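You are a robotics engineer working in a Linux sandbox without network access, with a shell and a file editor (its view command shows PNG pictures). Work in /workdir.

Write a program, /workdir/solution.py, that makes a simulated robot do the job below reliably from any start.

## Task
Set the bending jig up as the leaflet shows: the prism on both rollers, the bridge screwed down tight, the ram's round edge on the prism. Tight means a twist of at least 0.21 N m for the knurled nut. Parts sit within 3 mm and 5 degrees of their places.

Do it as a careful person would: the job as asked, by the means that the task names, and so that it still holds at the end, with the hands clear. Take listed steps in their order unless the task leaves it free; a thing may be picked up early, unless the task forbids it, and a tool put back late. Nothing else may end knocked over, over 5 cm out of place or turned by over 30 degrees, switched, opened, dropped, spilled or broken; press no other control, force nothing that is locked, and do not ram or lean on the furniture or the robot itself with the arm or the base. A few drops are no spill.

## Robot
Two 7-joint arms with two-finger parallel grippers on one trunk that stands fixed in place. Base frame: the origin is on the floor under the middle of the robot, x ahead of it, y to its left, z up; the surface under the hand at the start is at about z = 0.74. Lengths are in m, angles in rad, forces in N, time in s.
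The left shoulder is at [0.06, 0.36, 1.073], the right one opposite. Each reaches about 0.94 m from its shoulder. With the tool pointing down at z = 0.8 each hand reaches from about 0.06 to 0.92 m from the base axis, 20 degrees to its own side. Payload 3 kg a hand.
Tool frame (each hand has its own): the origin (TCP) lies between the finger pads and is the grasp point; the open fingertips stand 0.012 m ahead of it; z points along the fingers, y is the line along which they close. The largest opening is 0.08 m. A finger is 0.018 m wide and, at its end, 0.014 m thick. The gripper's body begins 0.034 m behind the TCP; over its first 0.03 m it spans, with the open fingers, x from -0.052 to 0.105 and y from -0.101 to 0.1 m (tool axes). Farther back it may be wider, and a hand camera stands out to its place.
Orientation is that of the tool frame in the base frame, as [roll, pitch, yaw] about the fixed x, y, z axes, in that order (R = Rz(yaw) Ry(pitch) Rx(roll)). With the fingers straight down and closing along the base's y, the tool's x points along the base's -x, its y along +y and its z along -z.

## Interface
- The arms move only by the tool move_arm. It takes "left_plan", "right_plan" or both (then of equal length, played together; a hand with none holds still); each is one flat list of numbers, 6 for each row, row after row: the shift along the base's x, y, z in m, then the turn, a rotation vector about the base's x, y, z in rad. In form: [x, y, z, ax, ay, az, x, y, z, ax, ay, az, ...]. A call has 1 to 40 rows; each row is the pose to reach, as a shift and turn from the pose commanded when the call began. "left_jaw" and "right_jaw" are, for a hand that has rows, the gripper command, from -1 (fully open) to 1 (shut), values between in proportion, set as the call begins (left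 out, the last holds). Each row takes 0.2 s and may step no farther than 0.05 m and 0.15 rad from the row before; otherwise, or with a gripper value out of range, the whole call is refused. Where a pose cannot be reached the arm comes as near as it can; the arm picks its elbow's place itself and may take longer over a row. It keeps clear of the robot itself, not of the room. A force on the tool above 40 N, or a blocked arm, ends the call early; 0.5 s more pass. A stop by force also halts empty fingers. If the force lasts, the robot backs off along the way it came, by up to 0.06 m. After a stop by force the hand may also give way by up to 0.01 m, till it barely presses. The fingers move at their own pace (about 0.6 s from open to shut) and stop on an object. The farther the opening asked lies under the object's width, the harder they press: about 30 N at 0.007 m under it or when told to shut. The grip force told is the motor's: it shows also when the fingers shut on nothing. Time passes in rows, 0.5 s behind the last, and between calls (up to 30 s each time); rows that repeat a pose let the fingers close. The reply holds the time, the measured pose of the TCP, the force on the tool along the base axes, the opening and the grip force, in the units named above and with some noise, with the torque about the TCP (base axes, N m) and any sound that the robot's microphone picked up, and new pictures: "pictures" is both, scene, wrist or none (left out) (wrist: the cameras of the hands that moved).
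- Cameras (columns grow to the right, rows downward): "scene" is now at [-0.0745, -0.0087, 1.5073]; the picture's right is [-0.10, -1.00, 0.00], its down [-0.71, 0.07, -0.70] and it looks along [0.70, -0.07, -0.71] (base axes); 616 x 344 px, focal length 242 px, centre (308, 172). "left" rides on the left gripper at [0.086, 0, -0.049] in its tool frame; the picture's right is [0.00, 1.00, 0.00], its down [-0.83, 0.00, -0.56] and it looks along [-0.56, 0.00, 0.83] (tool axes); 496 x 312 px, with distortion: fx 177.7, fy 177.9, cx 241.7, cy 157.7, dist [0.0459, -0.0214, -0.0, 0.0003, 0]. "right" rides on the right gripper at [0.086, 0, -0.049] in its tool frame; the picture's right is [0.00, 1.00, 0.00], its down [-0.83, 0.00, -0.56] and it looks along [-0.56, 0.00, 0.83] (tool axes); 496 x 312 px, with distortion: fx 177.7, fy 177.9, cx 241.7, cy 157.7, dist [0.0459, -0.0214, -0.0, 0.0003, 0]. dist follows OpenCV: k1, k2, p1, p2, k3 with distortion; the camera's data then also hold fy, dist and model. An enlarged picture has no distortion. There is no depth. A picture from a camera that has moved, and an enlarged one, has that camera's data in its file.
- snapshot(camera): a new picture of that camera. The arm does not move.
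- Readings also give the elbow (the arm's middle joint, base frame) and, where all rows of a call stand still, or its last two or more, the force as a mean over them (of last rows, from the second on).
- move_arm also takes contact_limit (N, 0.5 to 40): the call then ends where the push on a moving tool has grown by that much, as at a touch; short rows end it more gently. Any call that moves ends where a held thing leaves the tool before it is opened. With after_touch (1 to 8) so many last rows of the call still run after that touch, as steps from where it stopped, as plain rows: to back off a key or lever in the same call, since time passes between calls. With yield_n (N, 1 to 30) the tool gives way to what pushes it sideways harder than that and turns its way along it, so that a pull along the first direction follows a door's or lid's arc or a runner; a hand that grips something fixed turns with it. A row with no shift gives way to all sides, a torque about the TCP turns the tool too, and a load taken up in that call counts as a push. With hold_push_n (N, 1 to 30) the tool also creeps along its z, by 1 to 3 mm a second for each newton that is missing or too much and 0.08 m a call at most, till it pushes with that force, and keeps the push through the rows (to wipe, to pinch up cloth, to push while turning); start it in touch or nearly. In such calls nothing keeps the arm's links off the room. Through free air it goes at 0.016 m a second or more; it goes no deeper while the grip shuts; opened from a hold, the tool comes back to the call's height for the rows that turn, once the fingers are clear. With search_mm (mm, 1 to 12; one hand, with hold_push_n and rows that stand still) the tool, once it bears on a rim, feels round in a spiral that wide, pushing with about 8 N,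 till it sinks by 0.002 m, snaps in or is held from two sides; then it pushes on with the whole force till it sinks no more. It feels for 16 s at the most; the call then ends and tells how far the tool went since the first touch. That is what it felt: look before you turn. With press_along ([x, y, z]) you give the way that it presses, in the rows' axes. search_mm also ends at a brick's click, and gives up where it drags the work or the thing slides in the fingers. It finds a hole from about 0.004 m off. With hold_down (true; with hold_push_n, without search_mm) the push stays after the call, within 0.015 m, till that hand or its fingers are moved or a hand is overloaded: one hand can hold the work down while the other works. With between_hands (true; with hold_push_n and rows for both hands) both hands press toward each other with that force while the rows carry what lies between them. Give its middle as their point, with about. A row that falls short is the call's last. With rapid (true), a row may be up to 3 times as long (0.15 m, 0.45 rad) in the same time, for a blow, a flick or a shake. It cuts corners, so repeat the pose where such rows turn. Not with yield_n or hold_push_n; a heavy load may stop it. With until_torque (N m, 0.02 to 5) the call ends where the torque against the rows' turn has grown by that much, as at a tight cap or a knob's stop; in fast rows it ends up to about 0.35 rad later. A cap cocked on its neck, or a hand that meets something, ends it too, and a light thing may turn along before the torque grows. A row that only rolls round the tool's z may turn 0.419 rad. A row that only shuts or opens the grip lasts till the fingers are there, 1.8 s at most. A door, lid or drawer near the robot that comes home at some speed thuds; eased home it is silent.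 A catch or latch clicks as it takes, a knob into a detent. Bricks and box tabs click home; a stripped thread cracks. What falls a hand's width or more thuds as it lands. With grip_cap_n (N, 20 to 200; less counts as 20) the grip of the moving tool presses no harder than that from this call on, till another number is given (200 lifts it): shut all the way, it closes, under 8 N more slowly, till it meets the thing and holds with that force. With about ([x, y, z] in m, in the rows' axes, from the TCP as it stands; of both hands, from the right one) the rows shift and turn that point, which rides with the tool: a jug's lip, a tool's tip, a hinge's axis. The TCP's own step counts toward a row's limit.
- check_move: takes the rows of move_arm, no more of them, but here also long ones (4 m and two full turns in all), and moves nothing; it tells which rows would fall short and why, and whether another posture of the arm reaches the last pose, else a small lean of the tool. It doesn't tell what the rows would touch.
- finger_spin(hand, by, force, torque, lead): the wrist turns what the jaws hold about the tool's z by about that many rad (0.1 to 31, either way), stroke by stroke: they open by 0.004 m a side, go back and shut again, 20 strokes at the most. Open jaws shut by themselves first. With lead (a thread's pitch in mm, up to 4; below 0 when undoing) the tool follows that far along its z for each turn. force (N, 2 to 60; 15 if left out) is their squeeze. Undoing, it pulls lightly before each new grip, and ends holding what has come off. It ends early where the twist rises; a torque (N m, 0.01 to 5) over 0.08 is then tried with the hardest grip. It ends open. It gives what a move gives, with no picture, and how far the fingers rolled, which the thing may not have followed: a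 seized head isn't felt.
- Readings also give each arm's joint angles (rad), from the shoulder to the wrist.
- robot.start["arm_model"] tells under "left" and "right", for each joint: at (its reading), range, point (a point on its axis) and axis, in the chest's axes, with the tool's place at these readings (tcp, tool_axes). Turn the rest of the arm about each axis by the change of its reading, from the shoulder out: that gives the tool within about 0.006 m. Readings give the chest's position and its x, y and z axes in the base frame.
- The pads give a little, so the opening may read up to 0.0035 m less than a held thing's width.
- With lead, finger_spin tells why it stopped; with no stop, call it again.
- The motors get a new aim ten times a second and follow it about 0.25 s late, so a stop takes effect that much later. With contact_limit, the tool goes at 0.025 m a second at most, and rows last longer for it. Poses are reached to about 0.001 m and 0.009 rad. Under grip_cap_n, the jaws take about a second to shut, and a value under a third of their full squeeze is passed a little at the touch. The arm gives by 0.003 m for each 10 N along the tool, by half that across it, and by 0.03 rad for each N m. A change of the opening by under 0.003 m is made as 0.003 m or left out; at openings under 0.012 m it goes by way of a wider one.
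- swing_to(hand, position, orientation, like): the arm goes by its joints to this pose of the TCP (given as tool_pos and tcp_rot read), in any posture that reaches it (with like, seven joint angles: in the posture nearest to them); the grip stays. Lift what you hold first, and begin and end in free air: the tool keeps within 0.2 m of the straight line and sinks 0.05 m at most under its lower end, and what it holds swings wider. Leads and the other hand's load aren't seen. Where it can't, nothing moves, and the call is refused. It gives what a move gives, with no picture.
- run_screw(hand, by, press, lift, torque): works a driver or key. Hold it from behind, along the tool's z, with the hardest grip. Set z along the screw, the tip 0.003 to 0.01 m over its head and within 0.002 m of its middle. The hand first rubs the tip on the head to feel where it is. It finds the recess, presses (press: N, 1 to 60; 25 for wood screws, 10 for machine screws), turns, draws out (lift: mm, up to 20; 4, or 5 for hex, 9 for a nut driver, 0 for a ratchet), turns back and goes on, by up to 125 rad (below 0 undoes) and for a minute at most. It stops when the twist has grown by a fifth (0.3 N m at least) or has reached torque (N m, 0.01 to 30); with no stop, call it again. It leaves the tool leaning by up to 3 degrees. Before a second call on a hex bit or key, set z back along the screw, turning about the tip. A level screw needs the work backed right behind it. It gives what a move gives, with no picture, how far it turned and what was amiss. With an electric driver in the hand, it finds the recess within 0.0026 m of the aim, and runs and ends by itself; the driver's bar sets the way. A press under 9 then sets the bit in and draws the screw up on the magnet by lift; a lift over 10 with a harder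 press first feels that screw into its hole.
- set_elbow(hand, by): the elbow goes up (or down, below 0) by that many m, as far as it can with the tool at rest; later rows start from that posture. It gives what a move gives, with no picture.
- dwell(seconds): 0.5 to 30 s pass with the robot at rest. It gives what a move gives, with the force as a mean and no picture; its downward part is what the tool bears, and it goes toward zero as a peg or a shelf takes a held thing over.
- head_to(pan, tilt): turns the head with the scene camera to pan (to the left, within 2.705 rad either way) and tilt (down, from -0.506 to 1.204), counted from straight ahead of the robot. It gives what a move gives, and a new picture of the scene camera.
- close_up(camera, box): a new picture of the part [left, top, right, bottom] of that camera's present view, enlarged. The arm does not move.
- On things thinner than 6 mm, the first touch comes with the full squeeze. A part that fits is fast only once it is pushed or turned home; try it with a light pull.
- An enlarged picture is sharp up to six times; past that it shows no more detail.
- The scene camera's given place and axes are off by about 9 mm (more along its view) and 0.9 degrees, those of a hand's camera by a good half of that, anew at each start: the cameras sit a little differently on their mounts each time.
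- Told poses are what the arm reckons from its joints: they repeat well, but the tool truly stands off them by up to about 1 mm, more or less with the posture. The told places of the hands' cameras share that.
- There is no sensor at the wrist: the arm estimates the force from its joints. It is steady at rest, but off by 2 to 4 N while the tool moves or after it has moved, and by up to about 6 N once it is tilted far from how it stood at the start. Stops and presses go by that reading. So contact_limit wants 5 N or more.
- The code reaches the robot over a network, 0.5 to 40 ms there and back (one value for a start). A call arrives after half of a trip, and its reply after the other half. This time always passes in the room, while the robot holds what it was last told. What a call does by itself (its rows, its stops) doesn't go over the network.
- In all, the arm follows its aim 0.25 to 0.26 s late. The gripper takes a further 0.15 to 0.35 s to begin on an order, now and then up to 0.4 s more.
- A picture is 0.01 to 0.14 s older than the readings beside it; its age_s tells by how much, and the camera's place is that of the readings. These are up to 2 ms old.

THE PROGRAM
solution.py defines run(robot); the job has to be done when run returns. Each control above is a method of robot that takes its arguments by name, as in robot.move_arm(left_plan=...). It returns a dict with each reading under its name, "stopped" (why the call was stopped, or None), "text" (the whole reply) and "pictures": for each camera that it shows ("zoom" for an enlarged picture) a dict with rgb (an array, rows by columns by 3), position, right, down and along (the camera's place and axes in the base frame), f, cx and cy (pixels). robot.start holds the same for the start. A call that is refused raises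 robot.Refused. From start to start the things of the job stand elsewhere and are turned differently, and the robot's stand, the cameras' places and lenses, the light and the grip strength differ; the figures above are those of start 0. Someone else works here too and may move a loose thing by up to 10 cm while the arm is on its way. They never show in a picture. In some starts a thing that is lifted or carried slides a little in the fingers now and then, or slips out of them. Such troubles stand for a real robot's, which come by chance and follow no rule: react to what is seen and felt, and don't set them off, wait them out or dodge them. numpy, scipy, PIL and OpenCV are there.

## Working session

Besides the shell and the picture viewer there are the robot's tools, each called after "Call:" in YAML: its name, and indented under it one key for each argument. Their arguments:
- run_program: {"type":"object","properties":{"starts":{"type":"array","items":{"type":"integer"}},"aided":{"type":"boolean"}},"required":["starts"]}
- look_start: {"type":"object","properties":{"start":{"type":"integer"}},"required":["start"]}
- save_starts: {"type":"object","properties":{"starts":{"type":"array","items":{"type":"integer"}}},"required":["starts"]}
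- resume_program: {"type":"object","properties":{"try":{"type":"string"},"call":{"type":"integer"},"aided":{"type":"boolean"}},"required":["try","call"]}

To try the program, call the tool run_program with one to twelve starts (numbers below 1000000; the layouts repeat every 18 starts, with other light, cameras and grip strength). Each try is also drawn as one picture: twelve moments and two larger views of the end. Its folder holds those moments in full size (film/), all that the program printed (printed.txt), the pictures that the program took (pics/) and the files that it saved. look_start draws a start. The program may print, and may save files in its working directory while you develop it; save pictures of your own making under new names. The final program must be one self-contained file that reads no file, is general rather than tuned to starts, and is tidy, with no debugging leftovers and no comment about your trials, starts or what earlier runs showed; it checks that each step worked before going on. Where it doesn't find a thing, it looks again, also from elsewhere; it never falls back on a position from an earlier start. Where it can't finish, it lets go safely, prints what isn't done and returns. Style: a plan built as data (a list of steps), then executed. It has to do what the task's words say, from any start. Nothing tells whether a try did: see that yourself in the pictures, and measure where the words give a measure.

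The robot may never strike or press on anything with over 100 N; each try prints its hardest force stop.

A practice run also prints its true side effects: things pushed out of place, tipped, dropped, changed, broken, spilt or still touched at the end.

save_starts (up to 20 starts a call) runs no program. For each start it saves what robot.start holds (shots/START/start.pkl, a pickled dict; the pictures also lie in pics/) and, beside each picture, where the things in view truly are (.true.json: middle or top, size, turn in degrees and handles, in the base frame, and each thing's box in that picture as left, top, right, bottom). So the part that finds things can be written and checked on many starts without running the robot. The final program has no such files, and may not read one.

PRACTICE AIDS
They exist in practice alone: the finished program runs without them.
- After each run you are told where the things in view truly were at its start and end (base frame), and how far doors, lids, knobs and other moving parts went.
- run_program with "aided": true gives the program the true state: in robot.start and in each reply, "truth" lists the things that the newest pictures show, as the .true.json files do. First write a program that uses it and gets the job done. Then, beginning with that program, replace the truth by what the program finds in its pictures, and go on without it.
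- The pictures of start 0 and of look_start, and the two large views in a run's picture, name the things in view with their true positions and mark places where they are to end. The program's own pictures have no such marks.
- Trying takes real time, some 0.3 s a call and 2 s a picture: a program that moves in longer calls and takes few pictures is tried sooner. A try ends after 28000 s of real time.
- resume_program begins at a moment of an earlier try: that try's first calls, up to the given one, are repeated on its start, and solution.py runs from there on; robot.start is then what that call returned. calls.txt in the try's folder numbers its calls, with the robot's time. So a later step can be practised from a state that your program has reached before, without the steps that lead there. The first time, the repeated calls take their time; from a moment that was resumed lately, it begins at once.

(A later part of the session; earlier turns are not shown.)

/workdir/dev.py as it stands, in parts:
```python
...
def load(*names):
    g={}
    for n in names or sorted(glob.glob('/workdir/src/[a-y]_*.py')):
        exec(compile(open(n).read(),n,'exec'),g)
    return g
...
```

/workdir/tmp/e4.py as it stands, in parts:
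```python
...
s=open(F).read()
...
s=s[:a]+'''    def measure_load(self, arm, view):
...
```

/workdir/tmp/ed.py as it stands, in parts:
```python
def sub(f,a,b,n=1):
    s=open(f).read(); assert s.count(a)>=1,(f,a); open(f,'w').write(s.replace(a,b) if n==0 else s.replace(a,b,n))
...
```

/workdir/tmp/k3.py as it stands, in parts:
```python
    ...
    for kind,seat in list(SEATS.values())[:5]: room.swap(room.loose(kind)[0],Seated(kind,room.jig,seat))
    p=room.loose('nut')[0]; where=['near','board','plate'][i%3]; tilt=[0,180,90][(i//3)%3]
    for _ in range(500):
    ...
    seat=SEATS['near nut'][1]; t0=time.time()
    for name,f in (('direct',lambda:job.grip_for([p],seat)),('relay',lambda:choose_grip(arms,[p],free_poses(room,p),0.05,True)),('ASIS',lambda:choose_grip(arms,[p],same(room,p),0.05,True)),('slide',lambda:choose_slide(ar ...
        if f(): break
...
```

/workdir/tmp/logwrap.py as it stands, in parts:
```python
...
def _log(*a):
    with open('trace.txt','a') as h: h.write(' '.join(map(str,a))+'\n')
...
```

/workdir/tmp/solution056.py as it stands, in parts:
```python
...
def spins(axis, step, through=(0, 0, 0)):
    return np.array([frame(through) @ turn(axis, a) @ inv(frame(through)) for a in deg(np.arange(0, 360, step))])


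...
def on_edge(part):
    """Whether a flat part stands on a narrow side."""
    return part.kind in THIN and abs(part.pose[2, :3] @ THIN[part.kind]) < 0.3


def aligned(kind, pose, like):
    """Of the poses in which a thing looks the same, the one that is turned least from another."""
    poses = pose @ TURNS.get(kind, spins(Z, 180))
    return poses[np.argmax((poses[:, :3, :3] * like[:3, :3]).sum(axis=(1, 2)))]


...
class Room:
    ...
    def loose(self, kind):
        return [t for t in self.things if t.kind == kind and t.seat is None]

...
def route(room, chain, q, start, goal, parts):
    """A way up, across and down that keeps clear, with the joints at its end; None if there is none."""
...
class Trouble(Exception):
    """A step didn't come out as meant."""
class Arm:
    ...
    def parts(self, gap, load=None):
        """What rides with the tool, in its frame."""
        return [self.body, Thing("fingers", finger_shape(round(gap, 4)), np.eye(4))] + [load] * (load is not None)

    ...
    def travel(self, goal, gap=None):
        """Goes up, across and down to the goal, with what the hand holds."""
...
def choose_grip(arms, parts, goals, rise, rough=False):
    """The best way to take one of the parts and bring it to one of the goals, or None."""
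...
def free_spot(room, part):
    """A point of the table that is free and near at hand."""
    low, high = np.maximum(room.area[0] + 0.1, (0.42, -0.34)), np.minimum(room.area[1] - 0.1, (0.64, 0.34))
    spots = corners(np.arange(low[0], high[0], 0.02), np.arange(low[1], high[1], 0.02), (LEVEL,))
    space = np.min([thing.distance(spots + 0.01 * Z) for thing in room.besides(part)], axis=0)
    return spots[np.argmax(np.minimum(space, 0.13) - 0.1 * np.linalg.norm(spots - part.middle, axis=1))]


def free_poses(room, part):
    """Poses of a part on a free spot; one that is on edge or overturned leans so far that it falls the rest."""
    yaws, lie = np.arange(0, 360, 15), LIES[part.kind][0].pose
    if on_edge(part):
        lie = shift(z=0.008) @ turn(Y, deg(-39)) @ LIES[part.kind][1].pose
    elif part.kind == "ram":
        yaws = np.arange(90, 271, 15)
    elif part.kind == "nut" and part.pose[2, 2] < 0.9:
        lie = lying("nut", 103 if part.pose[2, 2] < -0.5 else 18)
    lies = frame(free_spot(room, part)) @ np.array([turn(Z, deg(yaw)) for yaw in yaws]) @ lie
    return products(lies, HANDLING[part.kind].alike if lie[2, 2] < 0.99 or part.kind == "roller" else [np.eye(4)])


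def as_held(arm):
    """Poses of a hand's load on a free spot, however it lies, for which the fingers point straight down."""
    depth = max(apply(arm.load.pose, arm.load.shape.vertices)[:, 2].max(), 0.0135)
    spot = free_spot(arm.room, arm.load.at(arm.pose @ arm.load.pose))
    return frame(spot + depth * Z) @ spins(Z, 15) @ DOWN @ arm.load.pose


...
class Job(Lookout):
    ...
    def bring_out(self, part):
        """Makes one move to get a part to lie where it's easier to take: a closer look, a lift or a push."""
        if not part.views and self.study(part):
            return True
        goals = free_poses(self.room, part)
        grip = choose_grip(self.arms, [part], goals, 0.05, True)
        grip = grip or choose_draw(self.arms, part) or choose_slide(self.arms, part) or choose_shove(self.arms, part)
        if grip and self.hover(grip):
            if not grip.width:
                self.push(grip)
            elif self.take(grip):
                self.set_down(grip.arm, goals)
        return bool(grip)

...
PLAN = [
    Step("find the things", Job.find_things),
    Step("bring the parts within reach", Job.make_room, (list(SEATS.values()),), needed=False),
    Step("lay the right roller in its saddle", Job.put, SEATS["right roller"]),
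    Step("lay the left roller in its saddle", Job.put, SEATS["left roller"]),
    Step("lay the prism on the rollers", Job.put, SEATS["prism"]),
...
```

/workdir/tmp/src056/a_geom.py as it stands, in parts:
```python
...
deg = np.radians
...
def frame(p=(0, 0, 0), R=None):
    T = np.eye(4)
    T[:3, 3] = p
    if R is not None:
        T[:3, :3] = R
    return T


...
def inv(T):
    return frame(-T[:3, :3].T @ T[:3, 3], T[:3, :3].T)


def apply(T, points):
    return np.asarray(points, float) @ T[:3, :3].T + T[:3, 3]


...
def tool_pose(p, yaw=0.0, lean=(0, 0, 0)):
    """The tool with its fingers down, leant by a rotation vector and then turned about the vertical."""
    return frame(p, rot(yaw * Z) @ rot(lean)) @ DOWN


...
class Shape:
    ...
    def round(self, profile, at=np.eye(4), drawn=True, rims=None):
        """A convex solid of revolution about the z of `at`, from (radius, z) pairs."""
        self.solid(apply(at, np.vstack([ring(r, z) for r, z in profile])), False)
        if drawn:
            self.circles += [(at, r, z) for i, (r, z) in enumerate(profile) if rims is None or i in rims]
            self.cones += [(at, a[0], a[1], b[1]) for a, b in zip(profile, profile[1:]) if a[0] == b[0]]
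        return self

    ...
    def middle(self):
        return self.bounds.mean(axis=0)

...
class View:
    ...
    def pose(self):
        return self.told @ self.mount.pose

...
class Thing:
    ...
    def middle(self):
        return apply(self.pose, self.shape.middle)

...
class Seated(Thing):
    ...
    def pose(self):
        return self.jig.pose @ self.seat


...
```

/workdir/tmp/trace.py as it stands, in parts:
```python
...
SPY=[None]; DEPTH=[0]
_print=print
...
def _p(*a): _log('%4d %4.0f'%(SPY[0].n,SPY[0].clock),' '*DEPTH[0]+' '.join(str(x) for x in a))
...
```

```bash
cd /workdir/tmp; cat > e63.py <<'E'
from ed import *
sub(E,'''def as_held(arm):''','''def relays(room, part):
    """Sets of poses to bring a part to: lying as it should, or else, for a start, lying as it does."""
    yield free_poses(room, part)
    spot, foot = free_spot(room, part), np.r_[part.middle[:2], part.bottom]
    if (on_edge(part) or overturned(part)) and np.linalg.norm(spot - foot) > 0.04:
        yield frame(spot) @ spins(Z, 15) @ frame(-foot) @ part.pose


def as_held(arm):''')
sub(E,'''    elif part.kind == "nut" and part.pose[2, 2] < 0.9:
''','''    elif overturned(part):
''')
sub(B,'''def aligned(kind, pose, like):''','''def overturned(part):
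    return part.kind == "nut" and part.pose[2, 2] < 0.9


def aligned(kind, pose, like):''')
sub(G,'''        goals = free_poses(self.room, part)
        grip = choose_grip(self.arms, [part], goals, 0.05, True)
''','''        for goals in relays(self.room, part):
            if grip := choose_grip(self.arms, [part], goals, 0.05, True):
                break
''')
E
python3 e63.py; cat > hack11.py <<'E'

import os
RNG=np.random.default_rng(int.from_bytes(os.urandom(4),'little')); ST=dict(armed=False,count={})
_aim=Job.aim
def _aim2(self,arm,seat):
    key=len([t for t in self.room.things if t.seat is not None]); ST['key']=key; n=ST['count'].get(key,0)
    if arm.load.kind=='nut' and n==0:
        b=self.room.loose('board')[0]
        for _ in range(30):
            c=apply(b.pose,(RNG.uniform(-.04,.04),RNG.uniform(-.03,.05),RNG.uniform(.06,.11)))
            T=tool_pose(c,RNG.uniform(-1,1),deg(RNG.uniform(-50,50))*Y+deg(RNG.uniform(-20,20))*X)
            if (arm.pose@arm.load.pose)[2,2]>.9 and (T@arm.load.pose)[2,2]>.75: continue
            if route(self.room,arm.chain,arm.q,arm.pose,T,arm.parts(.06,arm.load)):
                arm.travel(T); ST['count'][key]=1; _move(arm,[arm.wanted]*2,arm.width+0.02); _move(arm,[arm.wanted],0)
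                _log('   [%d t=0] STOP hack: the held thing left the tool'%SPY[0].n); _p('move False HACK over board')
                raise Trouble('hack drop')
        ST['count'][key]=n=1
    ST['armed']=arm.load.kind=='nut' and n==1
    try: return _aim(self,arm,seat)
    finally: ST['armed']=False
Job.aim=_aim2
_move=Arm.move
def _move2(self,poses,gap=None,**o):
    if self.load is None or not ST['armed'] or len(poses)<4: return _move(self,poses,gap,**o)
    loc=np.array([apply(inv(self.room.jig.pose),T[:3,3]) for T in poses])
    ks=np.flatnonzero((abs(loc[:,0])<0.115)&(abs(loc[:,1])<0.09))
    if not len(ks): return _move(self,poses,gap,**o)
    w=np.array([0.004+np.linalg.norm((loc[k]-loc[max(k-1,0)])[:2]) for k in ks]); k=int(RNG.choice(ks,p=w/w.sum())); ST['armed']=False
    if k>1 and not _move(self,poses[:k-1],gap,**o): return False
    ST['count'][ST['key']]=2
    _move(self,poses[max(k-1,0):k+2],self.width+0.02); _move(self,[self.wanted],0)
    _log('   [%d t=0] STOP hack: the held thing left the tool'%SPY[0].n); _p('move False HACK',self.load.kind,'at',np.round(loc[k]*1000))
    self.stop='hack drop'; return False
Arm.move=_move2
PLAN[:]=[s for s in PLAN if 'screw' not in s.name and 'ram' not in s.name and 'near' not in s.name]
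def print(*a):
    _log(*a); t=' '.join(map(str,a))
    if 'hack drop' not in t and t!=ST.get('last'): _print(t[:110])
    ST['last']=t
E
cd ..; sh dev.sh tmp/hack11.py; cd tmp; sed -i "s/('relay',lambda:choose_grip(arms,\[p\],free_poses(room,p),0.05,True)),('ASIS',lambda:choose_grip(arms,\[p\],same(room,p),0.05,True))/('relay',lambda:any(choose_grip(arms,[p],q,0.05,True) for q in relays(room,p)))/; s/\['near','board','plate'\]\[i%3\]/['near','board','board'][i%3]/" k3.py; OMP_NUM_THREADS=1 python3 k3.py 3 18; grep -n "def bottom" -A4 ../src/a_geom.py
```

```text
5 board 180 [-151.    8.   15.] NONE 11s
('board', 0, 'direct') 4
('board', 90, 'nudge') 2
('board', 90, 'relay') 2
('board', 180, 'NONE') 1
('board', 180, 'relay') 3
('near', 0, 'direct') 2
('near', 90, 'direct') 1
('near', 90, 'relay') 1
('near', 180, 'relay') 2
339:    def bottom(self):
340-        return apply(self.pose, self.shape.vertices)[:, 2].min()
341-
342-    @property
343-    def aloft(self):
```

Call:
run_program:
  starts: [0,1,2,3,4,6,7,8,9,10,13,16]
  aided: true

```text
start 0: the program ran to its end; ended at 512 s after 233 calls; force stops 0; side effects: none; picture: runs/057_start0/film.png
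truly, at the start (base frame, m): support roller middle [0.646, 0.282, 0.761], turned -101.0 degrees; support roller middle [0.635, 0.222, 0.761], turned -101.0 degrees; concrete prism middle [0.63, -0.34, 0.76], turned 69.0 degrees; blue bridge middle [0.751, -0.205, 0.749], turned 106.0 degrees; loading ram middle [0.535, -0.081, 0.75], turned -71.0 degrees; knurled nut middle [0.53, 0.081, 0.747], turned -88.0 degrees; knurled nut middle [0.815, 0.137, 0.747], turned 62.0 degrees; parts board middle [0.675, 0.245, 0.75], turned -101.0 degrees; wooden holder middle [0.793, -0.3, 0.754], turned -90.0 degrees; bending jig base middle [0.758, -0.01, 0.81], turned -90.0 degrees
truly, at the end (base frame, m): support roller middle [0.759, 0.04, 0.78], turned -90.0 degrees; concrete prism middle [0.758, -0.011, 0.805], turned 90.0 degrees; blue bridge middle [0.758, -0.01, 0.854], turned 90.0 degrees; loading ram middle [0.535, -0.081, 0.75], turned -71.0 degrees; knurled nut middle [0.769, 0.035, 0.832], turned -57.0 degrees; knurled nut middle [0.806, -0.01, 0.878], turned 33.0 degrees
The jig is set up.

start 1: the program ran to its end; ended at 425 s after 213 calls; force stops 0; side effects: none; picture: runs/057_start1/film.png
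truly, at the start (base frame, m): support roller middle [0.655, 0.299, 0.761], turned -91.0 degrees; support roller middle [0.654, 0.238, 0.761], turned -91.0 degrees; concrete prism middle [0.817, -0.364, 0.76], turned 148.0 degrees; blue bridge middle [0.512, 0.127, 0.749], turned 4.0 degrees; loading ram middle [0.444, -0.13, 0.75], turned -117.0 degrees; knurled nut middle [0.49, 0.232, 0.747], turned 171.0 degrees; knurled nut middle [0.516, 0.337, 0.747], turned 3.0 degrees; parts board middle [0.69, 0.268, 0.75], turned -91.0 degrees; wooden holder middle [0.743, -0.25, 0.754], turned -90.0 degrees; bending jig base middle [0.708, 0.04, 0.81], turned -90.0 degrees
truly, at the end (base frame, m): support roller middle [0.709, 0.09, 0.78], turned -89.0 degrees; concrete prism middle [0.708, 0.04, 0.805], turned -90.0 degrees; blue bridge middle [0.708, 0.039, 0.854], turned 90.0 degrees; loading ram middle [0.444, -0.13, 0.75], turned -117.0 degrees; knurled nut middle [0.631, -0.076, 0.754], turned -79.0 degrees; knurled nut middle [0.756, 0.04, 0.878], turned -56.0 degrees; parts board middle [0.69, 0.27, 0.75], turned -91.0 degrees
The jig is set up.

start 2: the program ran to its end; ended at 631 s after 247 calls; force stops 0; side effects: none; picture: runs/057_start2/film.png
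truly, at the start (base frame, m): support roller middle [0.586, 0.299, 0.761], turned -105.0 degrees; support roller middle [0.57, 0.239, 0.761], turned -105.0 degrees; concrete prism middle [0.431, -0.095, 0.76], turned 49.0 degrees; blue bridge middle [0.567, -0.286, 0.749], turned -65.0 degrees; loading ram middle [0.722, -0.158, 0.75], turned -151.0 degrees; knurled nut middle [0.652, 0.328, 0.752], turned 175.0 degrees; knurled nut middle [0.639, -0.097, 0.747], turned 94.0 degrees; parts board middle [0.612, 0.26, 0.75], turned -105.0 degrees; wooden holder middle [0.693, -0.25, 0.754], turned -90.0 degrees; bending jig base middle [0.658, 0.04, 0.81], turned -90.0 degrees; leaflet middle [0.853, 0.144, 0.873], turned -91.0 degrees
truly, at the end (base frame, m): support roller middle [0.659, 0.09, 0.78], turned -90.0 degrees; concrete prism middle [0.659, 0.039, 0.805], turned 90.0 degrees; blue bridge middle [0.658, 0.04, 0.854], turned -90.0 degrees; loading ram middle [0.722, -0.158, 0.75], turned -151.0 degrees; knurled nut middle [0.706, 0.04, 0.878], turned -104.0 degrees; knurled nut middle [0.582, 0.258, 0.76], turned -179.0 degrees; parts board middle [0.611, 0.261, 0.75], turned -105.0 degrees
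The jig is set up.

start 3: the program ran to its end; ended at 563 s after 250 calls; force stops 0; side effects: none; picture: runs/057_start3/film.png
truly, at the start (base frame, m): support roller middle [0.526, 0.283, 0.761], turned -102.0 degrees; support roller middle [0.514, 0.223, 0.761], turned -102.0 degrees; concrete prism middle [0.467, -0.214, 0.76], turned 149.0 degrees; blue bridge middle [0.787, -0.173, 0.749], turned 37.0 degrees; loading ram middle [0.488, -0.067, 0.75], turned -2.0 degrees; knurled nut middle [0.53, -0.002, 0.747], turned 13.0 degrees; knurled nut middle [0.59, 0.284, 0.755], turned 22.0 degrees; parts board middle [0.554, 0.246, 0.75], turned -102.0 degrees; wooden holder middle [0.693, -0.3, 0.754], turned -90.0 degrees; bending jig base middle [0.658, -0.01, 0.81], turned -90.0 degrees
truly, at the end (base frame, m): support roller middle [0.659, -0.06, 0.78], turned -90.0 degrees; support roller middle [0.659, 0.04, 0.78], turned -90.0 degrees; concrete prism middle [0.658, -0.01, 0.805], turned -90.0 degrees; blue bridge middle [0.658, -0.01, 0.854], turned 90.0 degrees; loading ram middle [0.488, -0.067, 0.75], turned -2.0 degrees; knurled nut middle [0.706, -0.01, 0.878], turned 28.0 degrees; knurled nut middle [0.659, 0.117, 0.747], turned 46.0 degrees; parts board middle [0.555, 0.247, 0.75], turned -102.0 degrees; wooden holder middle [0.693, -0.3, 0.754], turned -90.0 degrees
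set the bridge on the posts: the bridge didn't come up (stopped in row 7 (right hand): the held thing left the
set the bridge on the posts: the right arm stopped on its way (stopped in row 6 (right hand): the held thing l
set a nut on the far post: the nut didn't come up (stopped in row 5 (left hand): the held thing left the tool;
The jig is set up.

start 4: the program ran to its end; ended at 695 s after 283 calls; force stops 0; side effects: none; picture: runs/057_start4/film.png
truly, at the start (base frame, m): support roller middle [0.532, 0.209, 0.761], turned -113.0 degrees; support roller middle [0.508, 0.152, 0.761], turned -113.0 degrees; concrete prism middle [0.475, -0.028, 0.76], turned -47.0 degrees; blue bridge middle [0.595, -0.322, 0.749], turned -158.0 degrees; loading ram middle [0.793, -0.027, 0.75], turned 101.0 degrees; knurled nut middle [0.712, 0.206, 0.747], turned -151.0 degrees; knurled nut middle [0.772, 0.101, 0.747], turned -149.0 degrees; parts board middle [0.552, 0.167, 0.75], turned -113.0 degrees; bending jig base middle [0.658, -0.06, 0.81], turned -90.0 degrees; wooden holder middle [0.693, -0.35, 0.754], turned -90.0 degrees
truly, at the end (base frame, m): support roller middle [0.658, -0.11, 0.78], turned -90.0 degrees; support roller middle [0.659, -0.011, 0.78], turned -90.0 degrees; concrete prism middle [0.659, -0.06, 0.805], turned -90.0 degrees; blue bridge middle [0.658, -0.06, 0.854], turned -90.0 degrees; loading ram middle [0.774, -0.251, 0.75], turned 103.0 degrees; knurled nut middle [0.706, -0.06, 0.878], turned 88.0 degrees; wooden holder middle [0.693, -0.35, 0.754], turned -90.0 degrees
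set the bridge on the posts: the bridge doesn't show well
The jig is set up.

start 6: the program ran to its end; ended at 710 s after 262 calls; force stops 0; side effects: none; picture: runs/057_start6/film.png
truly, at the start (base frame, m): support roller middle [0.725, 0.157, 0.761], turned -87.0 degrees; support roller middle [0.728, 0.095, 0.761], turned -87.0 degrees; concrete prism middle [0.623, -0.101, 0.76], turned -78.0 degrees; blue bridge middle [0.548, -0.275, 0.749], turned -138.0 degrees; loading ram middle [0.812, -0.295, 0.75], turned 126.0 degrees; knurled nut middle [0.845, 0.143, 0.75], turned -76.0 degrees; knurled nut middle [0.632, 0.077, 0.747], turned 93.0 degrees; bending jig base middle [0.758, -0.11, 0.81], turned -90.0 degrees; wooden holder middle [0.793, -0.4, 0.754], turned -90.0 degrees; parts board middle [0.761, 0.128, 0.75], turned -87.0 degrees
truly, at the end (base frame, m): support roller middle [0.759, -0.16, 0.78], turned -90.0 degrees; concrete prism middle [0.758, -0.109, 0.805], turned -90.0 degrees; blue bridge middle [0.758, -0.11, 0.854], turned -90.0 degrees; loading ram middle [0.812, -0.295, 0.75], turned 126.0 degrees; knurled nut middle [0.547, -0.062, 0.754], turned -30.0 degrees; knurled nut middle [0.806, -0.11, 0.878], turned 16.0 degrees
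The jig is set up.

start 7: the program ran to its end; ended at 898 s after 356 calls; force stops 0; side effects: none; picture: runs/057_start7/film.png
truly, at the start (base frame, m): support roller middle [0.676, 0.234, 0.761], turned -81.0 degrees; support roller middle [0.686, 0.174, 0.761], turned -81.0 degrees; concrete prism middle [0.625, -0.239, 0.76], turned -38.0 degrees; blue bridge middle [0.461, -0.289, 0.749], turned 37.0 degrees; loading ram middle [0.768, -0.218, 0.75], turned 62.0 degrees; knurled nut middle [0.431, 0.034, 0.747], turned 140.0 degrees; knurled nut middle [0.661, 0.092, 0.747], turned -124.0 degrees; parts board middle [0.716, 0.209, 0.75], turned -81.0 degrees; wooden holder middle [0.693, -0.35, 0.754], turned -90.0 degrees; bending jig base middle [0.658, -0.06, 0.81], turned -90.0 degrees
truly, at the end (base frame, m): concrete prism middle [0.658, -0.061, 0.805], turned 90.0 degrees; blue bridge middle [0.658, -0.06, 0.854], turned 90.0 degrees; loading ram middle [0.581, -0.01, 0.763], turned 10.0 degrees; knurled nut middle [1.0, 0.317, 0.754], turned 16.0 degrees; knurled nut middle [0.706, -0.06, 0.878], turned 15.0 degrees; wooden holder middle [0.693, -0.35, 0.754], turned -90.0 degrees
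bring the parts within reach: the right arm stopped on its way (stopped in row 11 (right hand): the held thing
lay the left roller in its saddle: the roller can't be put down the way it lies in the hand
set the bridge on the posts: the right arm stopped on its way (stopped in row 3 (right hand): the held thing l
The jig is set up.

start 8: the program ran to its end; ended at 439 s after 203 calls; force stops 0; side effects: none; picture: runs/057_start8/film.png
truly, at the start (base frame, m): support roller middle [0.689, 0.294, 0.761], turned -89.0 degrees; support roller middle [0.69, 0.233, 0.761], turned -89.0 degrees; concrete prism middle [0.599, -0.202, 0.76], turned 32.0 degrees; blue bridge middle [0.781, -0.147, 0.749], turned 57.0 degrees; loading ram middle [0.569, -0.064, 0.75], turned 59.0 degrees; knurled nut middle [0.533, 0.306, 0.747], turned 119.0 degrees; knurled nut middle [0.851, 0.27, 0.747], turned -29.0 degrees; wooden holder middle [0.743, -0.25, 0.754], turned -90.0 degrees; bending jig base middle [0.708, 0.04, 0.81], turned -90.0 degrees
truly, at the end (base frame, m): support roller middle [0.709, 0.09, 0.78], turned -90.0 degrees; concrete prism middle [0.708, 0.039, 0.805], turned 90.0 degrees; blue bridge middle [0.708, 0.04, 0.854], turned 90.0 degrees; loading ram middle [0.569, -0.064, 0.75], turned 59.0 degrees; knurled nut middle [0.73, 0.275, 0.755], turned 151.0 degrees; knurled nut middle [0.756, 0.04, 0.878], turned 74.0 degrees
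The jig is set up.

start 9: the program ran to its end; ended at 414 s after 194 calls; force stops 0; side effects: none; picture: runs/057_start9/film.png
truly, at the start (base frame, m): support roller middle [0.7, 0.343, 0.761], turned -90.0 degrees; support roller middle [0.7, 0.282, 0.761], turned -90.0 degrees; concrete prism middle [0.629, -0.151, 0.76], turned 98.0 degrees; blue bridge middle [0.804, -0.114, 0.749], turned -96.0 degrees; loading ram middle [0.529, -0.093, 0.75], turned -45.0 degrees; knurled nut middle [0.587, 0.162, 0.747], turned 35.0 degrees; knurled nut middle [0.609, 0.412, 0.747], turned -28.0 degrees; wooden holder middle [0.743, -0.2, 0.754], turned -90.0 degrees; bending jig base middle [0.708, 0.09, 0.81], turned -90.0 degrees; parts board middle [0.735, 0.312, 0.75], turned -90.0 degrees
truly, at the end (base frame, m): support roller middle [0.709, 0.04, 0.78], turned -90.0 degrees; support roller middle [0.709, 0.14, 0.78], turned -90.0 degrees; concrete prism middle [0.708, 0.09, 0.805], turned 90.0 degrees; blue bridge middle [0.708, 0.09, 0.854], turned -90.0 degrees; loading ram middle [0.529, -0.093, 0.75], turned -45.0 degrees; knurled nut middle [0.756, 0.09, 0.878], turned 32.0 degrees; knurled nut middle [0.782, 0.292, 0.759], turned -22.0 degrees
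The jig is set up.

start 10: the program ran to its end; ended at 530 s after 245 calls; force stops 0; side effects: none; picture: runs/057_start10/film.png
truly, at the start (base frame, m): support roller middle [0.645, 0.287, 0.761], turned -103.0 degrees; support roller middle [0.632, 0.227, 0.761], turned -103.0 degrees; concrete prism middle [0.498, -0.177, 0.76], turned 72.0 degrees; blue bridge middle [0.633, -0.182, 0.749], turned 80.0 degrees; loading ram middle [0.668, -0.413, 0.75], turned 95.0 degrees; knurled nut middle [0.462, 0.264, 0.747], turned -79.0 degrees; knurled nut middle [0.712, 0.119, 0.747], turned -12.0 degrees; parts board middle [0.673, 0.249, 0.75], turned -103.0 degrees; wooden holder middle [0.693, -0.3, 0.754], turned -90.0 degrees; bending jig base middle [0.658, -0.01, 0.81], turned -90.0 degrees; leaflet middle [0.91, 0.015, 0.873], turned -94.0 degrees
truly, at the end (base frame, m): support roller middle [0.659, 0.04, 0.78], turned -90.0 degrees; concrete prism middle [0.658, -0.011, 0.805], turned 90.0 degrees; blue bridge middle [0.658, -0.01, 0.854], turned 90.0 degrees; loading ram middle [0.668, -0.413, 0.75], turned 95.0 degrees; knurled nut middle [0.706, -0.01, 0.878], turned -96.0 degrees; knurled nut middle [0.709, 0.03, 0.765], turned -37.0 degrees; wooden holder middle [0.693, -0.3, 0.754], turned -90.0 degrees; parts board middle [0.673, 0.25, 0.75], turned -103.0 degrees
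The jig is set up.

start 13: the program ran to its end; ended at 850 s after 318 calls; force stops 0; side effects: none; picture: runs/057_start13/film.png
truly, at the start (base frame, m): support roller middle [0.639, 0.202, 0.761], turned -111.0 degrees; support roller middle [0.618, 0.144, 0.761], turned -111.0 degrees; concrete prism middle [0.418, -0.047, 0.76], turned 154.0 degrees; blue bridge middle [0.737, -0.137, 0.749], turned -160.0 degrees; loading ram middle [0.453, -0.319, 0.75], turned -176.0 degrees; knurled nut middle [0.521, 0.054, 0.747], turned 125.0 degrees; knurled nut middle [0.688, 0.019, 0.747], turned -96.0 degrees; parts board middle [0.661, 0.161, 0.75], turned -111.0 degrees; bending jig base middle [0.608, -0.11, 0.81], turned -90.0 degrees; wooden holder middle [0.643, -0.4, 0.754], turned -90.0 degrees; leaflet middle [0.899, -0.098, 0.873], turned -89.0 degrees
truly, at the end (base frame, m): support roller middle [0.609, -0.16, 0.78], turned -90.0 degrees; concrete prism middle [0.608, -0.11, 0.805], turned -90.0 degrees; blue bridge middle [0.608, -0.11, 0.854], turned -90.0 degrees; loading ram middle [0.453, -0.319, 0.75], turned -176.0 degrees; knurled nut middle [0.612, -0.059, 0.832], turned 114.0 degrees; knurled nut middle [0.656, -0.11, 0.878], turned -120.0 degrees; wooden holder middle [0.643, -0.4, 0.754], turned -90.0 degrees
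set a nut on the far post: the nut isn't where it was
The jig is set up.

start 16: the program ran to its end; ended at 740 s after 343 calls; force stops 0; side effects: none; picture: runs/057_start16/film.png
truly, at the start (base frame, m): support roller middle [0.603, 0.331, 0.761], turned -111.0 degrees; support roller middle [0.581, 0.274, 0.761], turned -111.0 degrees; concrete prism middle [0.489, 0.086, 0.76], turned -161.0 degrees; blue bridge middle [0.474, -0.129, 0.749], turned -161.0 degrees; loading ram middle [0.683, -0.126, 0.75], turned -103.0 degrees; knurled nut middle [0.886, 0.315, 0.747], turned 1.0 degrees; knurled nut middle [0.672, 0.274, 0.755], turned -7.0 degrees; wooden holder middle [0.743, -0.25, 0.754], turned -90.0 degrees; bending jig base middle [0.708, 0.04, 0.81], turned -90.0 degrees; parts board middle [0.625, 0.29, 0.75], turned -111.0 degrees; leaflet middle [0.935, 0.01, 0.873], turned -99.0 degrees
truly, at the end (base frame, m): support roller middle [0.709, 0.09, 0.78], turned -90.0 degrees; concrete prism middle [0.708, 0.04, 0.805], turned 90.0 degrees; blue bridge middle [0.708, 0.04, 0.854], turned -90.0 degrees; loading ram middle [0.683, -0.126, 0.75], turned -103.0 degrees; knurled nut middle [0.758, 0.079, 0.765], turned 161.0 degrees; knurled nut middle [0.756, 0.04, 0.878], turned 15.0 degrees; parts board middle [0.625, 0.291, 0.75], turned -111.0 degrees
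lay the right roller in its saddle: the left arm stopped on its way (stopped in row 6 (left hand): the held th
set a nut on the far post: the left arm stopped on its way (stopped in row 6 (left hand): the held thing left 
set a nut on the far post: the nut can't be put down the way it lies in the hand
The jig is set up.
```

```bash
cd /workdir; for s in 0 13 10 4; do echo "== $s"; n=$(grep -n HACK runs/057_start$s/trace.txt | tail -1 | cut -d: -f1); tail -n +$n runs/057_start$s/trace.txt | cut -c1-220 | head -14; done; sed -n 75,266p src/c_find.py
```

```text
== 0
 160  342   move False HACK nut at [-29.  25. 173.]
set a nut on the far post: the left arm stopped on its way (hack drop)
 160  342 recover > 
 164  350  check_jig [0.89] jig [758.6, -10.1, 810.0] yaw -90 tilt 0 err [0.6, -0.1, 0.0] tilt 0 
 190  425   relax [-0.335 -0.433 -0.037  2.655 -0.016  0.916 -0.363] wanted [-0.36 -0.43 -0.01  2.65 -0.01  0.92 -0.37] 
 204  454  survey 
      board [677.8, 248.5, 750.0] yaw -102 tilt 0 
      holder [787.2, -298.6, 754.0] yaw 90 tilt 0 
      ram [534.8, -79.8, 749.7] yaw -71 tilt 84 err [-0.2, 1.2, -0.3] tilt 84
      nut [816.6, 138.2, 747.5] yaw 0 tilt 0 err [1.6, 1.2, 0.5] tilt 0 (cpu 72)
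 204  454 recover done (cpu 76)
 204  454 ===== set a nut on the far post
 204  454 choose_grip left [815.8, 138.2, 754.9] yaw 0 lean 10 > [805.8, -9.6, 885.4] yaw -30 lean 10 op 48  
 208  464  relax [-0.353 -0.433 -0.019  2.655 -0.012  0.922 -0.36 ] wanted [-0.36 -0.43 -0.01  2.65 -0.    0.92 -0.37] 
== 13
 200  430   move False HACK nut at [-27.  25. 172.]
set a nut on the far post: the right arm stopped on its way (hack drop)
 200  430 recover > 
 204  437  check_jig [0.88] jig [606.9, -108.9, 810.0] yaw -90 tilt 0 err [-1.1, 1.1, 0.0] tilt 0 
 208  437  survey 
      board [664.0, 159.7, 750.0] yaw -111 tilt 0 
      holder [638.0, -397.5, 754.0] yaw 87 tilt 0 err [-5.0, 2.5, 0.0] tilt 0
      ram [450.4, -314.6, 749.7] yaw -177 tilt 84 err [-2.6, 4.4, -0.3] tilt 84
      nut [702.1, -66.1, 747.5] yaw -0 tilt 0 err [90.1, -7.1, -84.5] tilt 0
      nut [720.2, 207.0, 755.3] yaw 0 tilt 0 err [-1.8, -4.0, 0.3] tilt 180 (cpu 25)
 208  437 recover done (cpu 29)
 208  437 ===== set a nut on the far post
 208  437 choose_grip left [720.2, 207.0, 762.8] yaw -30 lean 0 > [654.9, -109.0, 885.5] yaw -45 lean 0 op 48  
 211  471  measure True [0.86] nut [722.7, 212.2, 754.8] yaw 153 tilt 180 err [0.7, 1.2, -0.2] tilt 180 
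== 10
 163  320   move False HACK nut at [ -0.  47. 172.]
set a nut on the far post: the left arm stopped on its way (hack drop)
 163  320 recover > 
 169  331  relax [-0.349 -0.433 -0.023  2.656 -0.012  0.916 -0.363] wanted [-0.36 -0.43 -0.01  2.65 -0.01  0.92 -0.37] 
 170  331  check_jig [0.88] jig [658.4, -10.4, 810.0] yaw -90 tilt 0 err [0.4, -0.4, 0.0] tilt 0 
 195  401  survey 
      board [674.2, 249.7, 750.0] yaw -103 tilt 0 err [1.2, -0.3, 0.0] tilt 0
      holder [691.7, -299.6, 754.0] yaw 90 tilt 0 err [-1.3, 0.4, 0.0] tilt 0
      ram [666.1, -412.9, 749.7] yaw 95 tilt 84 err [-1.9, 0.1, -0.3] tilt 84
      nut [682.3, 240.9, 761.6] yaw -137 tilt 90 err [1.3, -0.1, -0.4] tilt 90 (cpu 42)
 195  401 recover done (cpu 46)
 195  401 ===== set a nut on the far post
 195  401 choose_grip NONE 
 195  401 study > 
== 4
 195  437   move False HACK nut at [ -0.  48. 172.]
set a nut on the far post: the left arm stopped on its way (hack drop)
 195  437 recover > 
 199  445  check_jig [0.89] jig [658.3, -60.9, 810.0] yaw -90 tilt 0 err [0.3, -0.9, 0.0] tilt 0 
 207  476  survey 
      board [549.5, 164.0, 750.0] yaw -112 tilt 0 err [-1.5, -1.0, 0.0] tilt 0
      holder [692.2, -350.0, 754.0] yaw 90 tilt 0 err [-0.8, -0.0, 0.0] tilt 0
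      ram [773.8, -251.4, 749.7] yaw 103 tilt 84 err [-0.2, -0.4, -0.3] tilt 84
      nut [498.5, 162.4, 761.8] yaw -15 tilt 140 err [-0.5, -0.6, -1.2] tilt 138
      nut [765.4, -15.9, 747.5] yaw -180 tilt 180 err [-1.6, 2.1, 0.5] tilt 180 (cpu 46)
 207  476 recover done (cpu 50)
 207  476 ===== set a nut on the far post
 207  476 choose_grip NONE 
 207  476 study > 
        rim = cv2.dilate(inside, np.ones((9, 9))) - inside
        return inside / max(inside.sum(), 1) - rim / max(rim.sum(), 1)

    def evidence(self, kind, screens):
        """How surely each cell has the colour of a kind, and the same with the hidden cells left open."""
        def covered(screen, floor, margin):
            kernel = np.ones((2 * margin + 1,) * 2)
            return cv2.dilate(self.cover(screen, floor, np.inf, self.low, self.seen.shape), kernel) > 0

        shares, hidden = {colour: self.shares[colour] for colour in COLOURS[kind]}, ~self.seen
        for screen in screens:
            hidden |= covered(screen, self.z, 1)
            floors = dict.fromkeys(COLOURS[screen.kind], 0) | ({"grey": LEVEL + 0.02} if screen.kind == "jig" else {})
            for colour in shares.keys() & floors:
                shares[colour] = shares[colour] * ~covered(screen, floors[colour], round(0.003 / self.step))
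        share = sum(shares.values())
        return np.float32(share), np.float32(np.maximum(share, 0.4 * hidden))


def cell_size(thing):
    return np.clip(np.sqrt(np.sort(np.ptp(thing.shape.bounds, axis=0))[1:].prod()) / 24, 0.0012, 0.005)


def table_top(view):
    """The low and high corners of the table's top, within the arms' range."""
    chart = Chart(view, LEVEL, RANGE, 0.008)
    green = cv2.morphologyEx(np.uint8(chart.shares["table"] > 0.5), cv2.MORPH_OPEN, np.ones((7, 7)))
    return np.percentile(chart.points[green > 0][:, :2], [2, 98], axis=0)


def matches(view, kind, lie, area, screens):
    """Poses of a thing on the table whose silhouette fits the view's colours."""
    thing = Thing(kind, SHAPES[kind], shift(z=LEVEL) @ lie.pose)
    span, step = np.ptp(thing.hull, axis=0), cell_size(thing)
    chart = Chart(view, min(thing.middle[2], LEVEL + 0.02), area, step)
    share, evidence = chart.evidence(kind, screens)
    half = int((0.55 * np.hypot(*span[:2]) + min(span[2], 0.04)) / step) + 5
    play, found = int(0.4 * span[:2].max() / step) + 2, []
    padded = cv2.copyMakeBorder(evidence, *[half + play] * 4, cv2.BORDER_CONSTANT, value=0.4)
    mass = cv2.GaussianBlur(share, (0, 0), 0.3 * np.sqrt(span[0] * span[1]) / step)
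    for _ in range(8):
        _, peak, _, (i, j) = cv2.minMaxLoc(mass)
        if peak < 0.15:
            break
        cv2.circle(mass, (i, j), int(0.6 * span[:2].max() / step), 0, -1)
        seed, window, row = chart.points[j, i, :2], padded[j:, i:][:2 * (half + play) + 1, :2 * (half + play) + 1], []
        for yaw in lie.yaws:
            pose = shift(*seed) @ turn(Z, yaw) @ thing.pose
            template = chart.template(thing.at(pose), seed - half * step, (2 * half + 1,) * 2)
            _, score, _, at = cv2.minMaxLoc(cv2.matchTemplate(window, template, cv2.TM_CCORR))
            row.append((score, thing.at(shift(*(np.array(at) - play) * step) @ pose)))
        peaks = [m for k, m in enumerate(row) if m[0] >= max(0.25, *(row[(k + d) % len(row)][0] for d in range(-2, 3)))]
        found += [match for _, match in sorted(peaks, key=lambda m: -m[0])[:4]]
    return found


def likeness(view, thing, others):
    """How well the colours in and round a thing's silhouette bear it out, up to one."""
    area = around(thing.middle, 0.6 * np.linalg.norm(np.ptp(thing.shape.bounds, axis=0)) + 0.03)
    chart = Chart(view, min(thing.middle[2], thing.hull[:, 2].min() + 0.02), area, cell_size(thing))
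    evidence = chart.evidence(thing.kind, others + view.hand)[1]
    return float((chart.template(thing, chart.low, evidence.shape) * evidence).sum())


def settle(thing, eye, others):
    """A part moved along the line of sight to each level that could bear it, with what speaks against that."""
    stands, way, found = [other for other in others if other.kind in ("board", "jig")], eye - thing.middle, []
    if thing.kind not in HANDLING or not stands:
        return [(0.0, thing)]
    for height in LEVELS:
        moved = thing.at(frame(way * (LEVEL + height - thing.bottom) / way[2]) @ thing.pose)
        skin = apply(moved.pose, thing.shape.skin)
        sole = skin[skin[:, 2] < moved.bottom + 0.0012]
        borne, sunk = (np.min([s.distance(sole + z * Z) for s in stands], axis=0) < 0 for z in (-0.002, 0.002))
        if (borne.any() or not height) and sunk.mean() < 0.7:
            found.append((0.08 * (sunk.mean() > 0.1), moved))
    return found


def refine(thing, views, others, spread, starts=1, about=None, widths=MIDDLING, marks=(), least=0.2):
    """Fits a thing, and marks that go with it, to the views from some starts within the spread; gives the supports."""
    pairs = [(view, mark, others + view.hand) for view in views for mark in (thing, *marks)]
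    freedom = Freedom(thing, spread, frame(thing.middle) if about is None else about)
    return best_fit(pairs, freedom, starts, widths, least)


def search(view, kind, others, area, guesses=()):
    """The things of a kind that a view shows in an area, each with a merit up to two, the likeliest first."""
    found, tries = [], [(guess.at(guess.pose), -0.06 * bool(guess.views), ON_TABLE) for guess in guesses]
    for lie in LIES[kind]:
        for thing in matches(view, kind, lie, area, others + view.hand):
            levels = settle(thing, view.pose[:3, 3], others)
            tries += [(moved, lie.doubt + doubt, lie.spread) for doubt, moved in levels]
    for thing, doubt, spread in tries:
        support = refine(thing, [view], others, spread, 3)[0]
        found.append((support + likeness(view, thing, others) - doubt, thing))
    found.sort(key=lambda m: -m[0])
    size = np.ptp(SHAPES[kind].bounds, axis=0).max()
    return [(merit, t) for k, (merit, t) in enumerate(found)
            if all(np.linalg.norm(t.middle - u.middle) > 0.6 * size for _, u in found[:k])]


def rests(area, things, step=0.002):
    """The middles and directions of a roller, wherever in an area it could come to lie on the things."""
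    def cells(points):
        return np.int32(np.round((points[..., :2] - area[0] + 0.03) / step))

    tops = np.full(cells(area[1] + 0.03) + 2, LEVEL)
    skin = np.vstack([apply(thing.pose, thing.shape.skin) for thing in things])
    skin = skin[((cells(skin) >= 0) & (cells(skin) < tops.shape)).all(axis=1)]
    np.maximum.at(tops, tuple(cells(skin).T), skin[:, 2])
    squares = 0.005 ** 2 - ((step * np.mgrid[-2:3, -2:3]) ** 2).sum(axis=0)
    heights = grey_dilation(tops, footprint=squares > 0, structure=np.sqrt(np.abs(squares)))
    places, along = corners(*(np.arange(a, b, step) for a, b in area.T)), np.linspace(-0.025, 0.025, 10)
    (behind, ahead), middles, ways = np.mgrid[:5, 5:10].reshape(2, -1), [], []
    for way in spins(Z, 6)[:30, :2, 0]:
        z = heights[tuple(cells(places[:, None] + along[:, None] * way).T)].T
        rises = (z[:, ahead] - z[:, behind]) / (along[ahead] - along[behind])
        levels = z[:, behind] - rises * along[behind]
        best = np.arange(len(z)), levels.argmax(axis=1)
        stays = (levels[best] < LEVEL + 0.056) & (np.abs(rises[best]) < 0.9)
        middles.append(np.c_[places, levels[best]][stays])
        ways.append(unit(np.c_[np.tile(way, (len(z), 1)), rises[best]])[stays])
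    return np.vstack(middles), np.vstack(ways)


def novelty(view, before, known):
    """How surely each pixel is brighter or of another hue than in an earlier view, the known things left aside."""
    points = view.on_level(np.dstack(np.meshgrid(*map(np.arange, view.size))), LEVEL + 0.025)
    change = np.log((view.smooth + 10) / (before.sample(before.project(points)) + 10))
    change -= np.median(change, axis=(0, 1))
    change = np.maximum(change.mean(axis=2), 0) ** 2 + 7 * change.var(axis=2)
    change = cv2.GaussianBlur(change / (change + 0.15 ** 2), (0, 0), 1.5)
    for thing in known:
        cv2.fillConvexPoly(change, cv2.convexHull(np.int32(view.project(thing.surroundings).round())), 0)
    return np.pad(change[2:-2, 2:-2], 2)


def bars(view, image, middles, ways):
    """How much higher an image of a view is along each of some rollers than beside it."""
    across, total = unit(np.cross(ways, middles - view.pose[:3, 3])), 0
    for aside, weight in ((-0.009, -0.5), (-0.002, 0.5), (0.002, 0.5), (0.009, -0.5)):
        ends = [view.project(middles + aside * across + along * ways) for along in (-0.028, 0.028)]
        i, j = np.int32(np.clip(np.linspace(*ends, 10, dtype=np.float32) + 0.5, 0, view.size - 1)).T
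        total += weight * image[j, i].mean(axis=1)
    return np.maximum(total, 0)


def stray_roller(views, jig, others):
    """The likeliest roller that has come to lie in or by the jig, from views with their blanks; or None."""
    middles, ways = rests(around(jig.place, 0.14), others)
    middles = np.vstack([apply(jig.pose, corners((-SPAN_X, SPAN_X), (0,), (ROLLER_Z + 0.005,))), middles])
    ways, known = np.vstack([jig.pose[:3, 1], jig.pose[:3, 1], ways]), [t for t in others if t.kind == "roller"]
    scores = [bars(view, novelty(view, blank, known), middles, ways) for view, blank in views.items()]
    scores, found = (np.mean(scores, axis=0) + np.median(scores, axis=0)) / 2, []
    scores[:2] *= 1.5  # the saddles catch what falls near them
    while len(found) < 5 and scores[k := scores.argmax()] > 0.18:
        across = unit(np.cross(ways[k], Z))
        about = frame(middles[k], np.column_stack([across, ways[k], np.cross(across, ways[k])]))
        roller = Thing("roller", SHAPES["roller"], about @ shift(z=-0.005))
        support = refine(roller, views, others, (0.002, 0.003, 0.001, 0.04, 0, 0.06), 6, about, CLOSE)
        found.append((np.mean(support) + 0.7 * scores[k], roller))
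        roller.views = sorted(views, key=dict(zip(views, support)).get)
        scores[2:][np.linalg.norm(middles[2:] - middles[k], axis=1) < 0.004] = scores[k] = 0
    merit, roller = max(found, key=lambda m: m[0], default=(0, None))
    return roller if merit > 0.6 else None


def calibrate(views, jig, others):
    """Finds how a camera sits; a hand's goes by its pads, and also tells where the jig stands. Gives the supports."""
    mount, pads, sightings = views[0].mount, [(view, part, ()) for view in views for part in view.hand[:1]], []
    freedoms = [Freedom(mount, (0.009, 0.009, 0.02, 0.02, 0.02, 0.02))]
    if pads:
        best_fit(pads, Freedom(mount, (0.008, 0.008, 0.014, 0, 0, 0.01)), 30, WIDE)
        freedoms = [Freedom(mount, (0.0006, 0.0006, 0.0006, 0.012, 0.012, 0.012), inv(CAMERA)),
                    Freedom(jig, (0.02, 0.02, 0, 0, 0, 0.05))]
    for view in views:
        for _, seen in search(view, "jig", others, around(jig.place, 0.17))[:1]:
            seen.pose = aligned("jig", seen.pose, jig.pose)
            if refine(seen, [view], others, (0.006, 0.006, 0.012, 0.015, 0.015, 0.08), 8, widths=WIDE)[0] > 0.55:
                sightings.append((view, view.project(seen.hull) / view.focal))
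    if not sightings:
        return [0.0]

    def misses(value):
        for freedom, part in zip(freedoms, np.split(value, [6])):
            freedom.set(part)
        return np.concatenate([value] + [(v.project(jig.hull) / v.focal - p).ravel() / 0.001 for v, p in sightings])

    misses(least_squares(misses, np.concatenate([f.value for f in freedoms]), loss="soft_l1").x)
    edges = fit([(view, jig, others + view.hand) for view in views] + 4 * pads, freedoms, CLOSE)
    return supports(edges[:len(views)])
```

```bash
cd /workdir; sed -n 318,362p src/a_geom.py; sed -n 266,297p src/f_look.py; cat tmp/rp.py; grep -n "RANGE =" src/*.py
```

```text
    def __init__(self, kind, shape, pose):
        self.kind, self.shape, self.pose = kind, shape, pose
        self.seat, self.views, self.checked = None, [], False

    @property
    def place(self):
        return self.pose[:3, 3]

    @property
    def middle(self):
        return apply(self.pose, self.shape.middle)

    @property
    def hull(self):
        return apply(self.pose, self.shape.hull)

    @property
    def surroundings(self):
        return self.middle + 1.3 * (self.hull - self.middle)

    @property
    def bottom(self):
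        return apply(self.pose, self.shape.vertices)[:, 2].min()

    @property
    def aloft(self):
        """Whether it lies higher than anything but the jig could hold it."""
        return self.bottom > LEVEL + 0.03

    def at(self, pose):
        return Thing(self.kind, self.shape, pose)

    def distance(self, points):
        return self.shape.distance(apply(inv(self.pose), points))

    def hides(self, eye, points, inset=-0.001):
        back = inv(self.pose)
        return self.shape.hides(apply(back, eye), apply(back, points), inset)


class Seated(Thing):
    """A part that sits in the jig, and so goes with it."""

    def __init__(self, kind, jig, seat):
        self.kind, self.shape, self.jig, self.seat = kind, SHAPES[kind], jig, seat
        jig.pose = self.arms[-1].jig

    def inspect(self, arm, part):
        """Looks at a part in the jig; tells whether it lies on its seat, and gives it as it is seen."""
        views = [arm.look(), arm.look(part.hull)]
        self.measure_jig(arm, views, part)
        self.follow_jig(arm.jig)
        if part.kind == "roller" and (snagged := self.snagged(part, views[1])):
            return False, snagged
        seen, spread = part.at(part.pose), (0.001, 0.001, 0.004, 0.03, 0.03, 0.03)
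        support = refine(seen, views, self.room.besides(part), spread, 4, widths=CLOSE)
        distance, angle = misfit(seen, part.pose)
        return max(support) > 0.5 and distance < 0.0028 and angle < deg(5), seen

    def snagged(self, roller, view):
        """The roller with one end on a stop of its saddle, if its ends look like that rather than seated."""
        fits, spread = [], (0.0005, 0.0005, 0.0004, 0.006, 0, 0.01)
        for k in (0, -1, 1):
            pose = roller.pose @ shift(0, 0.0022 * k, 0.0036 * abs(k)) @ turn(X, 0.122 * k)
            ends = Thing("roller", roller_shape(sides=False), pose)
            support = refine(ends, [view], self.room.besides(roller), spread, 6, pose, CLOSE[1:], least=0)[0]
            fits.append((support - 0.1 * abs(k), roller.at(ends.pose) if k else None))
        return max(fits, key=lambda found: found[0])[1]

    def follow_nut(self, arm, nut):
        """Sees, from the hand that stands round a nut, where its post is and how far down it has come."""
        seen, view = nut.at(nut.pose), arm.look(nut.surroundings)
        if refine(seen, [view], self.room.besides(nut), (0.002, 0.002, 0.003, 0, 0, 0), 6, widths=CLOSE)[0] > 0.6:
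            x, y, z = seen.place - nut.place
            nut.jig.pose, nut.seat = shift(x, y) @ nut.jig.pose, shift(z=z) @ nut.seat
        if np.linalg.norm((nut.jig.pose - arm.jig)[:2, 3]) > 0.008:
            raise Trouble("the jig has shifted")
# helpers to rebuild views/state from a traced run
from data import *
class Run:
    def __init__(s,name):
        s.d=(glob.glob('/workdir/runs/'+name)+glob.glob('/workdir/runs/'+name+'*'))[0]; s.L=pictures(s.d); s.start=pickle.load(open(s.d+'/start.pkl','rb'))
        R=type('R',(),dict(start=s.start)); s.job=g.Job(R)
    def state(s,n):
        f=[f for f in sorted(glob.glob(s.d+'/state_*.pkl')) if int(f[-7:-4])<n][-1]; S=pickle.load(open(f,'rb')); room=s.job.room; room.things=[]
        for k,p,seat in S[:-1]:
            room.things.append(g.Thing(k,g.SHAPES[k],p) if seat is None else g.Seated(k,room.things[0],seat))
        room.jig=room.things[0] if room.things else None
        for a,(m,j) in zip(s.job.arms,S[-1]): a.camera.mount.pose=m; a.jig=j
        return room
    def view(s,n,gap=None):
        e=s.L[n]
        if e['cam']=='scene': return g.View(e['pic'],s.job.scene.mount)
        a=s.job.arms[g.HANDS.index(e['cam'])]; v=g.View(e['pic'],a.camera.mount); v.tool=v.told@g.inv(g.CAMERA); v.arm=a
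        v.hand=[g.Thing('fingers',s,v.tool) for s in (g.finger_shape(gap or 0.08),g.PALM)]; return v
def show(ims,cols=2,w=744):
    ims=[cv2.resize(i,(w,int(w*0.629)),interpolation=cv2.INTER_AREA) for i in ims]
    while len(ims)%cols: ims.append(ims[0]*0)
    cv2.imwrite('/workdir/tmp/m.png',(np.vstack([np.hstack(ims[i:i+cols]) for i in range(0,len(ims),cols)]))[:,:,::-1])
def ov(v,things,screens=(),text=''):
    im=cv2.resize(v.rgb,None,fx=2,fy=2,interpolation=cv2.INTER_CUBIC)
    for t in things:
        e=g.Edges(v,t,0.001,list(screens)+v.hand,spacing=5)
        if not len(e.points): continue
        w=max(1.2,0.0005/e.scale); wh,wt=e.nearest(e.offsets(),w); ok=(wt>0)&(np.abs(wh)<w)
        for p,o in zip(e.pixels,ok):
            q=(p+.5)*2-.5; cv2.circle(im,(int(q[0]*16),int(q[1]*16)),24,(0,255,0) if o else (255,0,0),-1,cv2.LINE_AA,4)
    cv2.putText(im,str(text),(5,25),0,0.8,(255,255,0),2); return im
def T6(v): v=np.array(v,float); return g.frame(v[:3]/1000,g.rot(np.radians(v[3:])))
src/a_geom.py:22:RANGE = np.array([[0.2, -0.62], [1.12, 0.62]])
```

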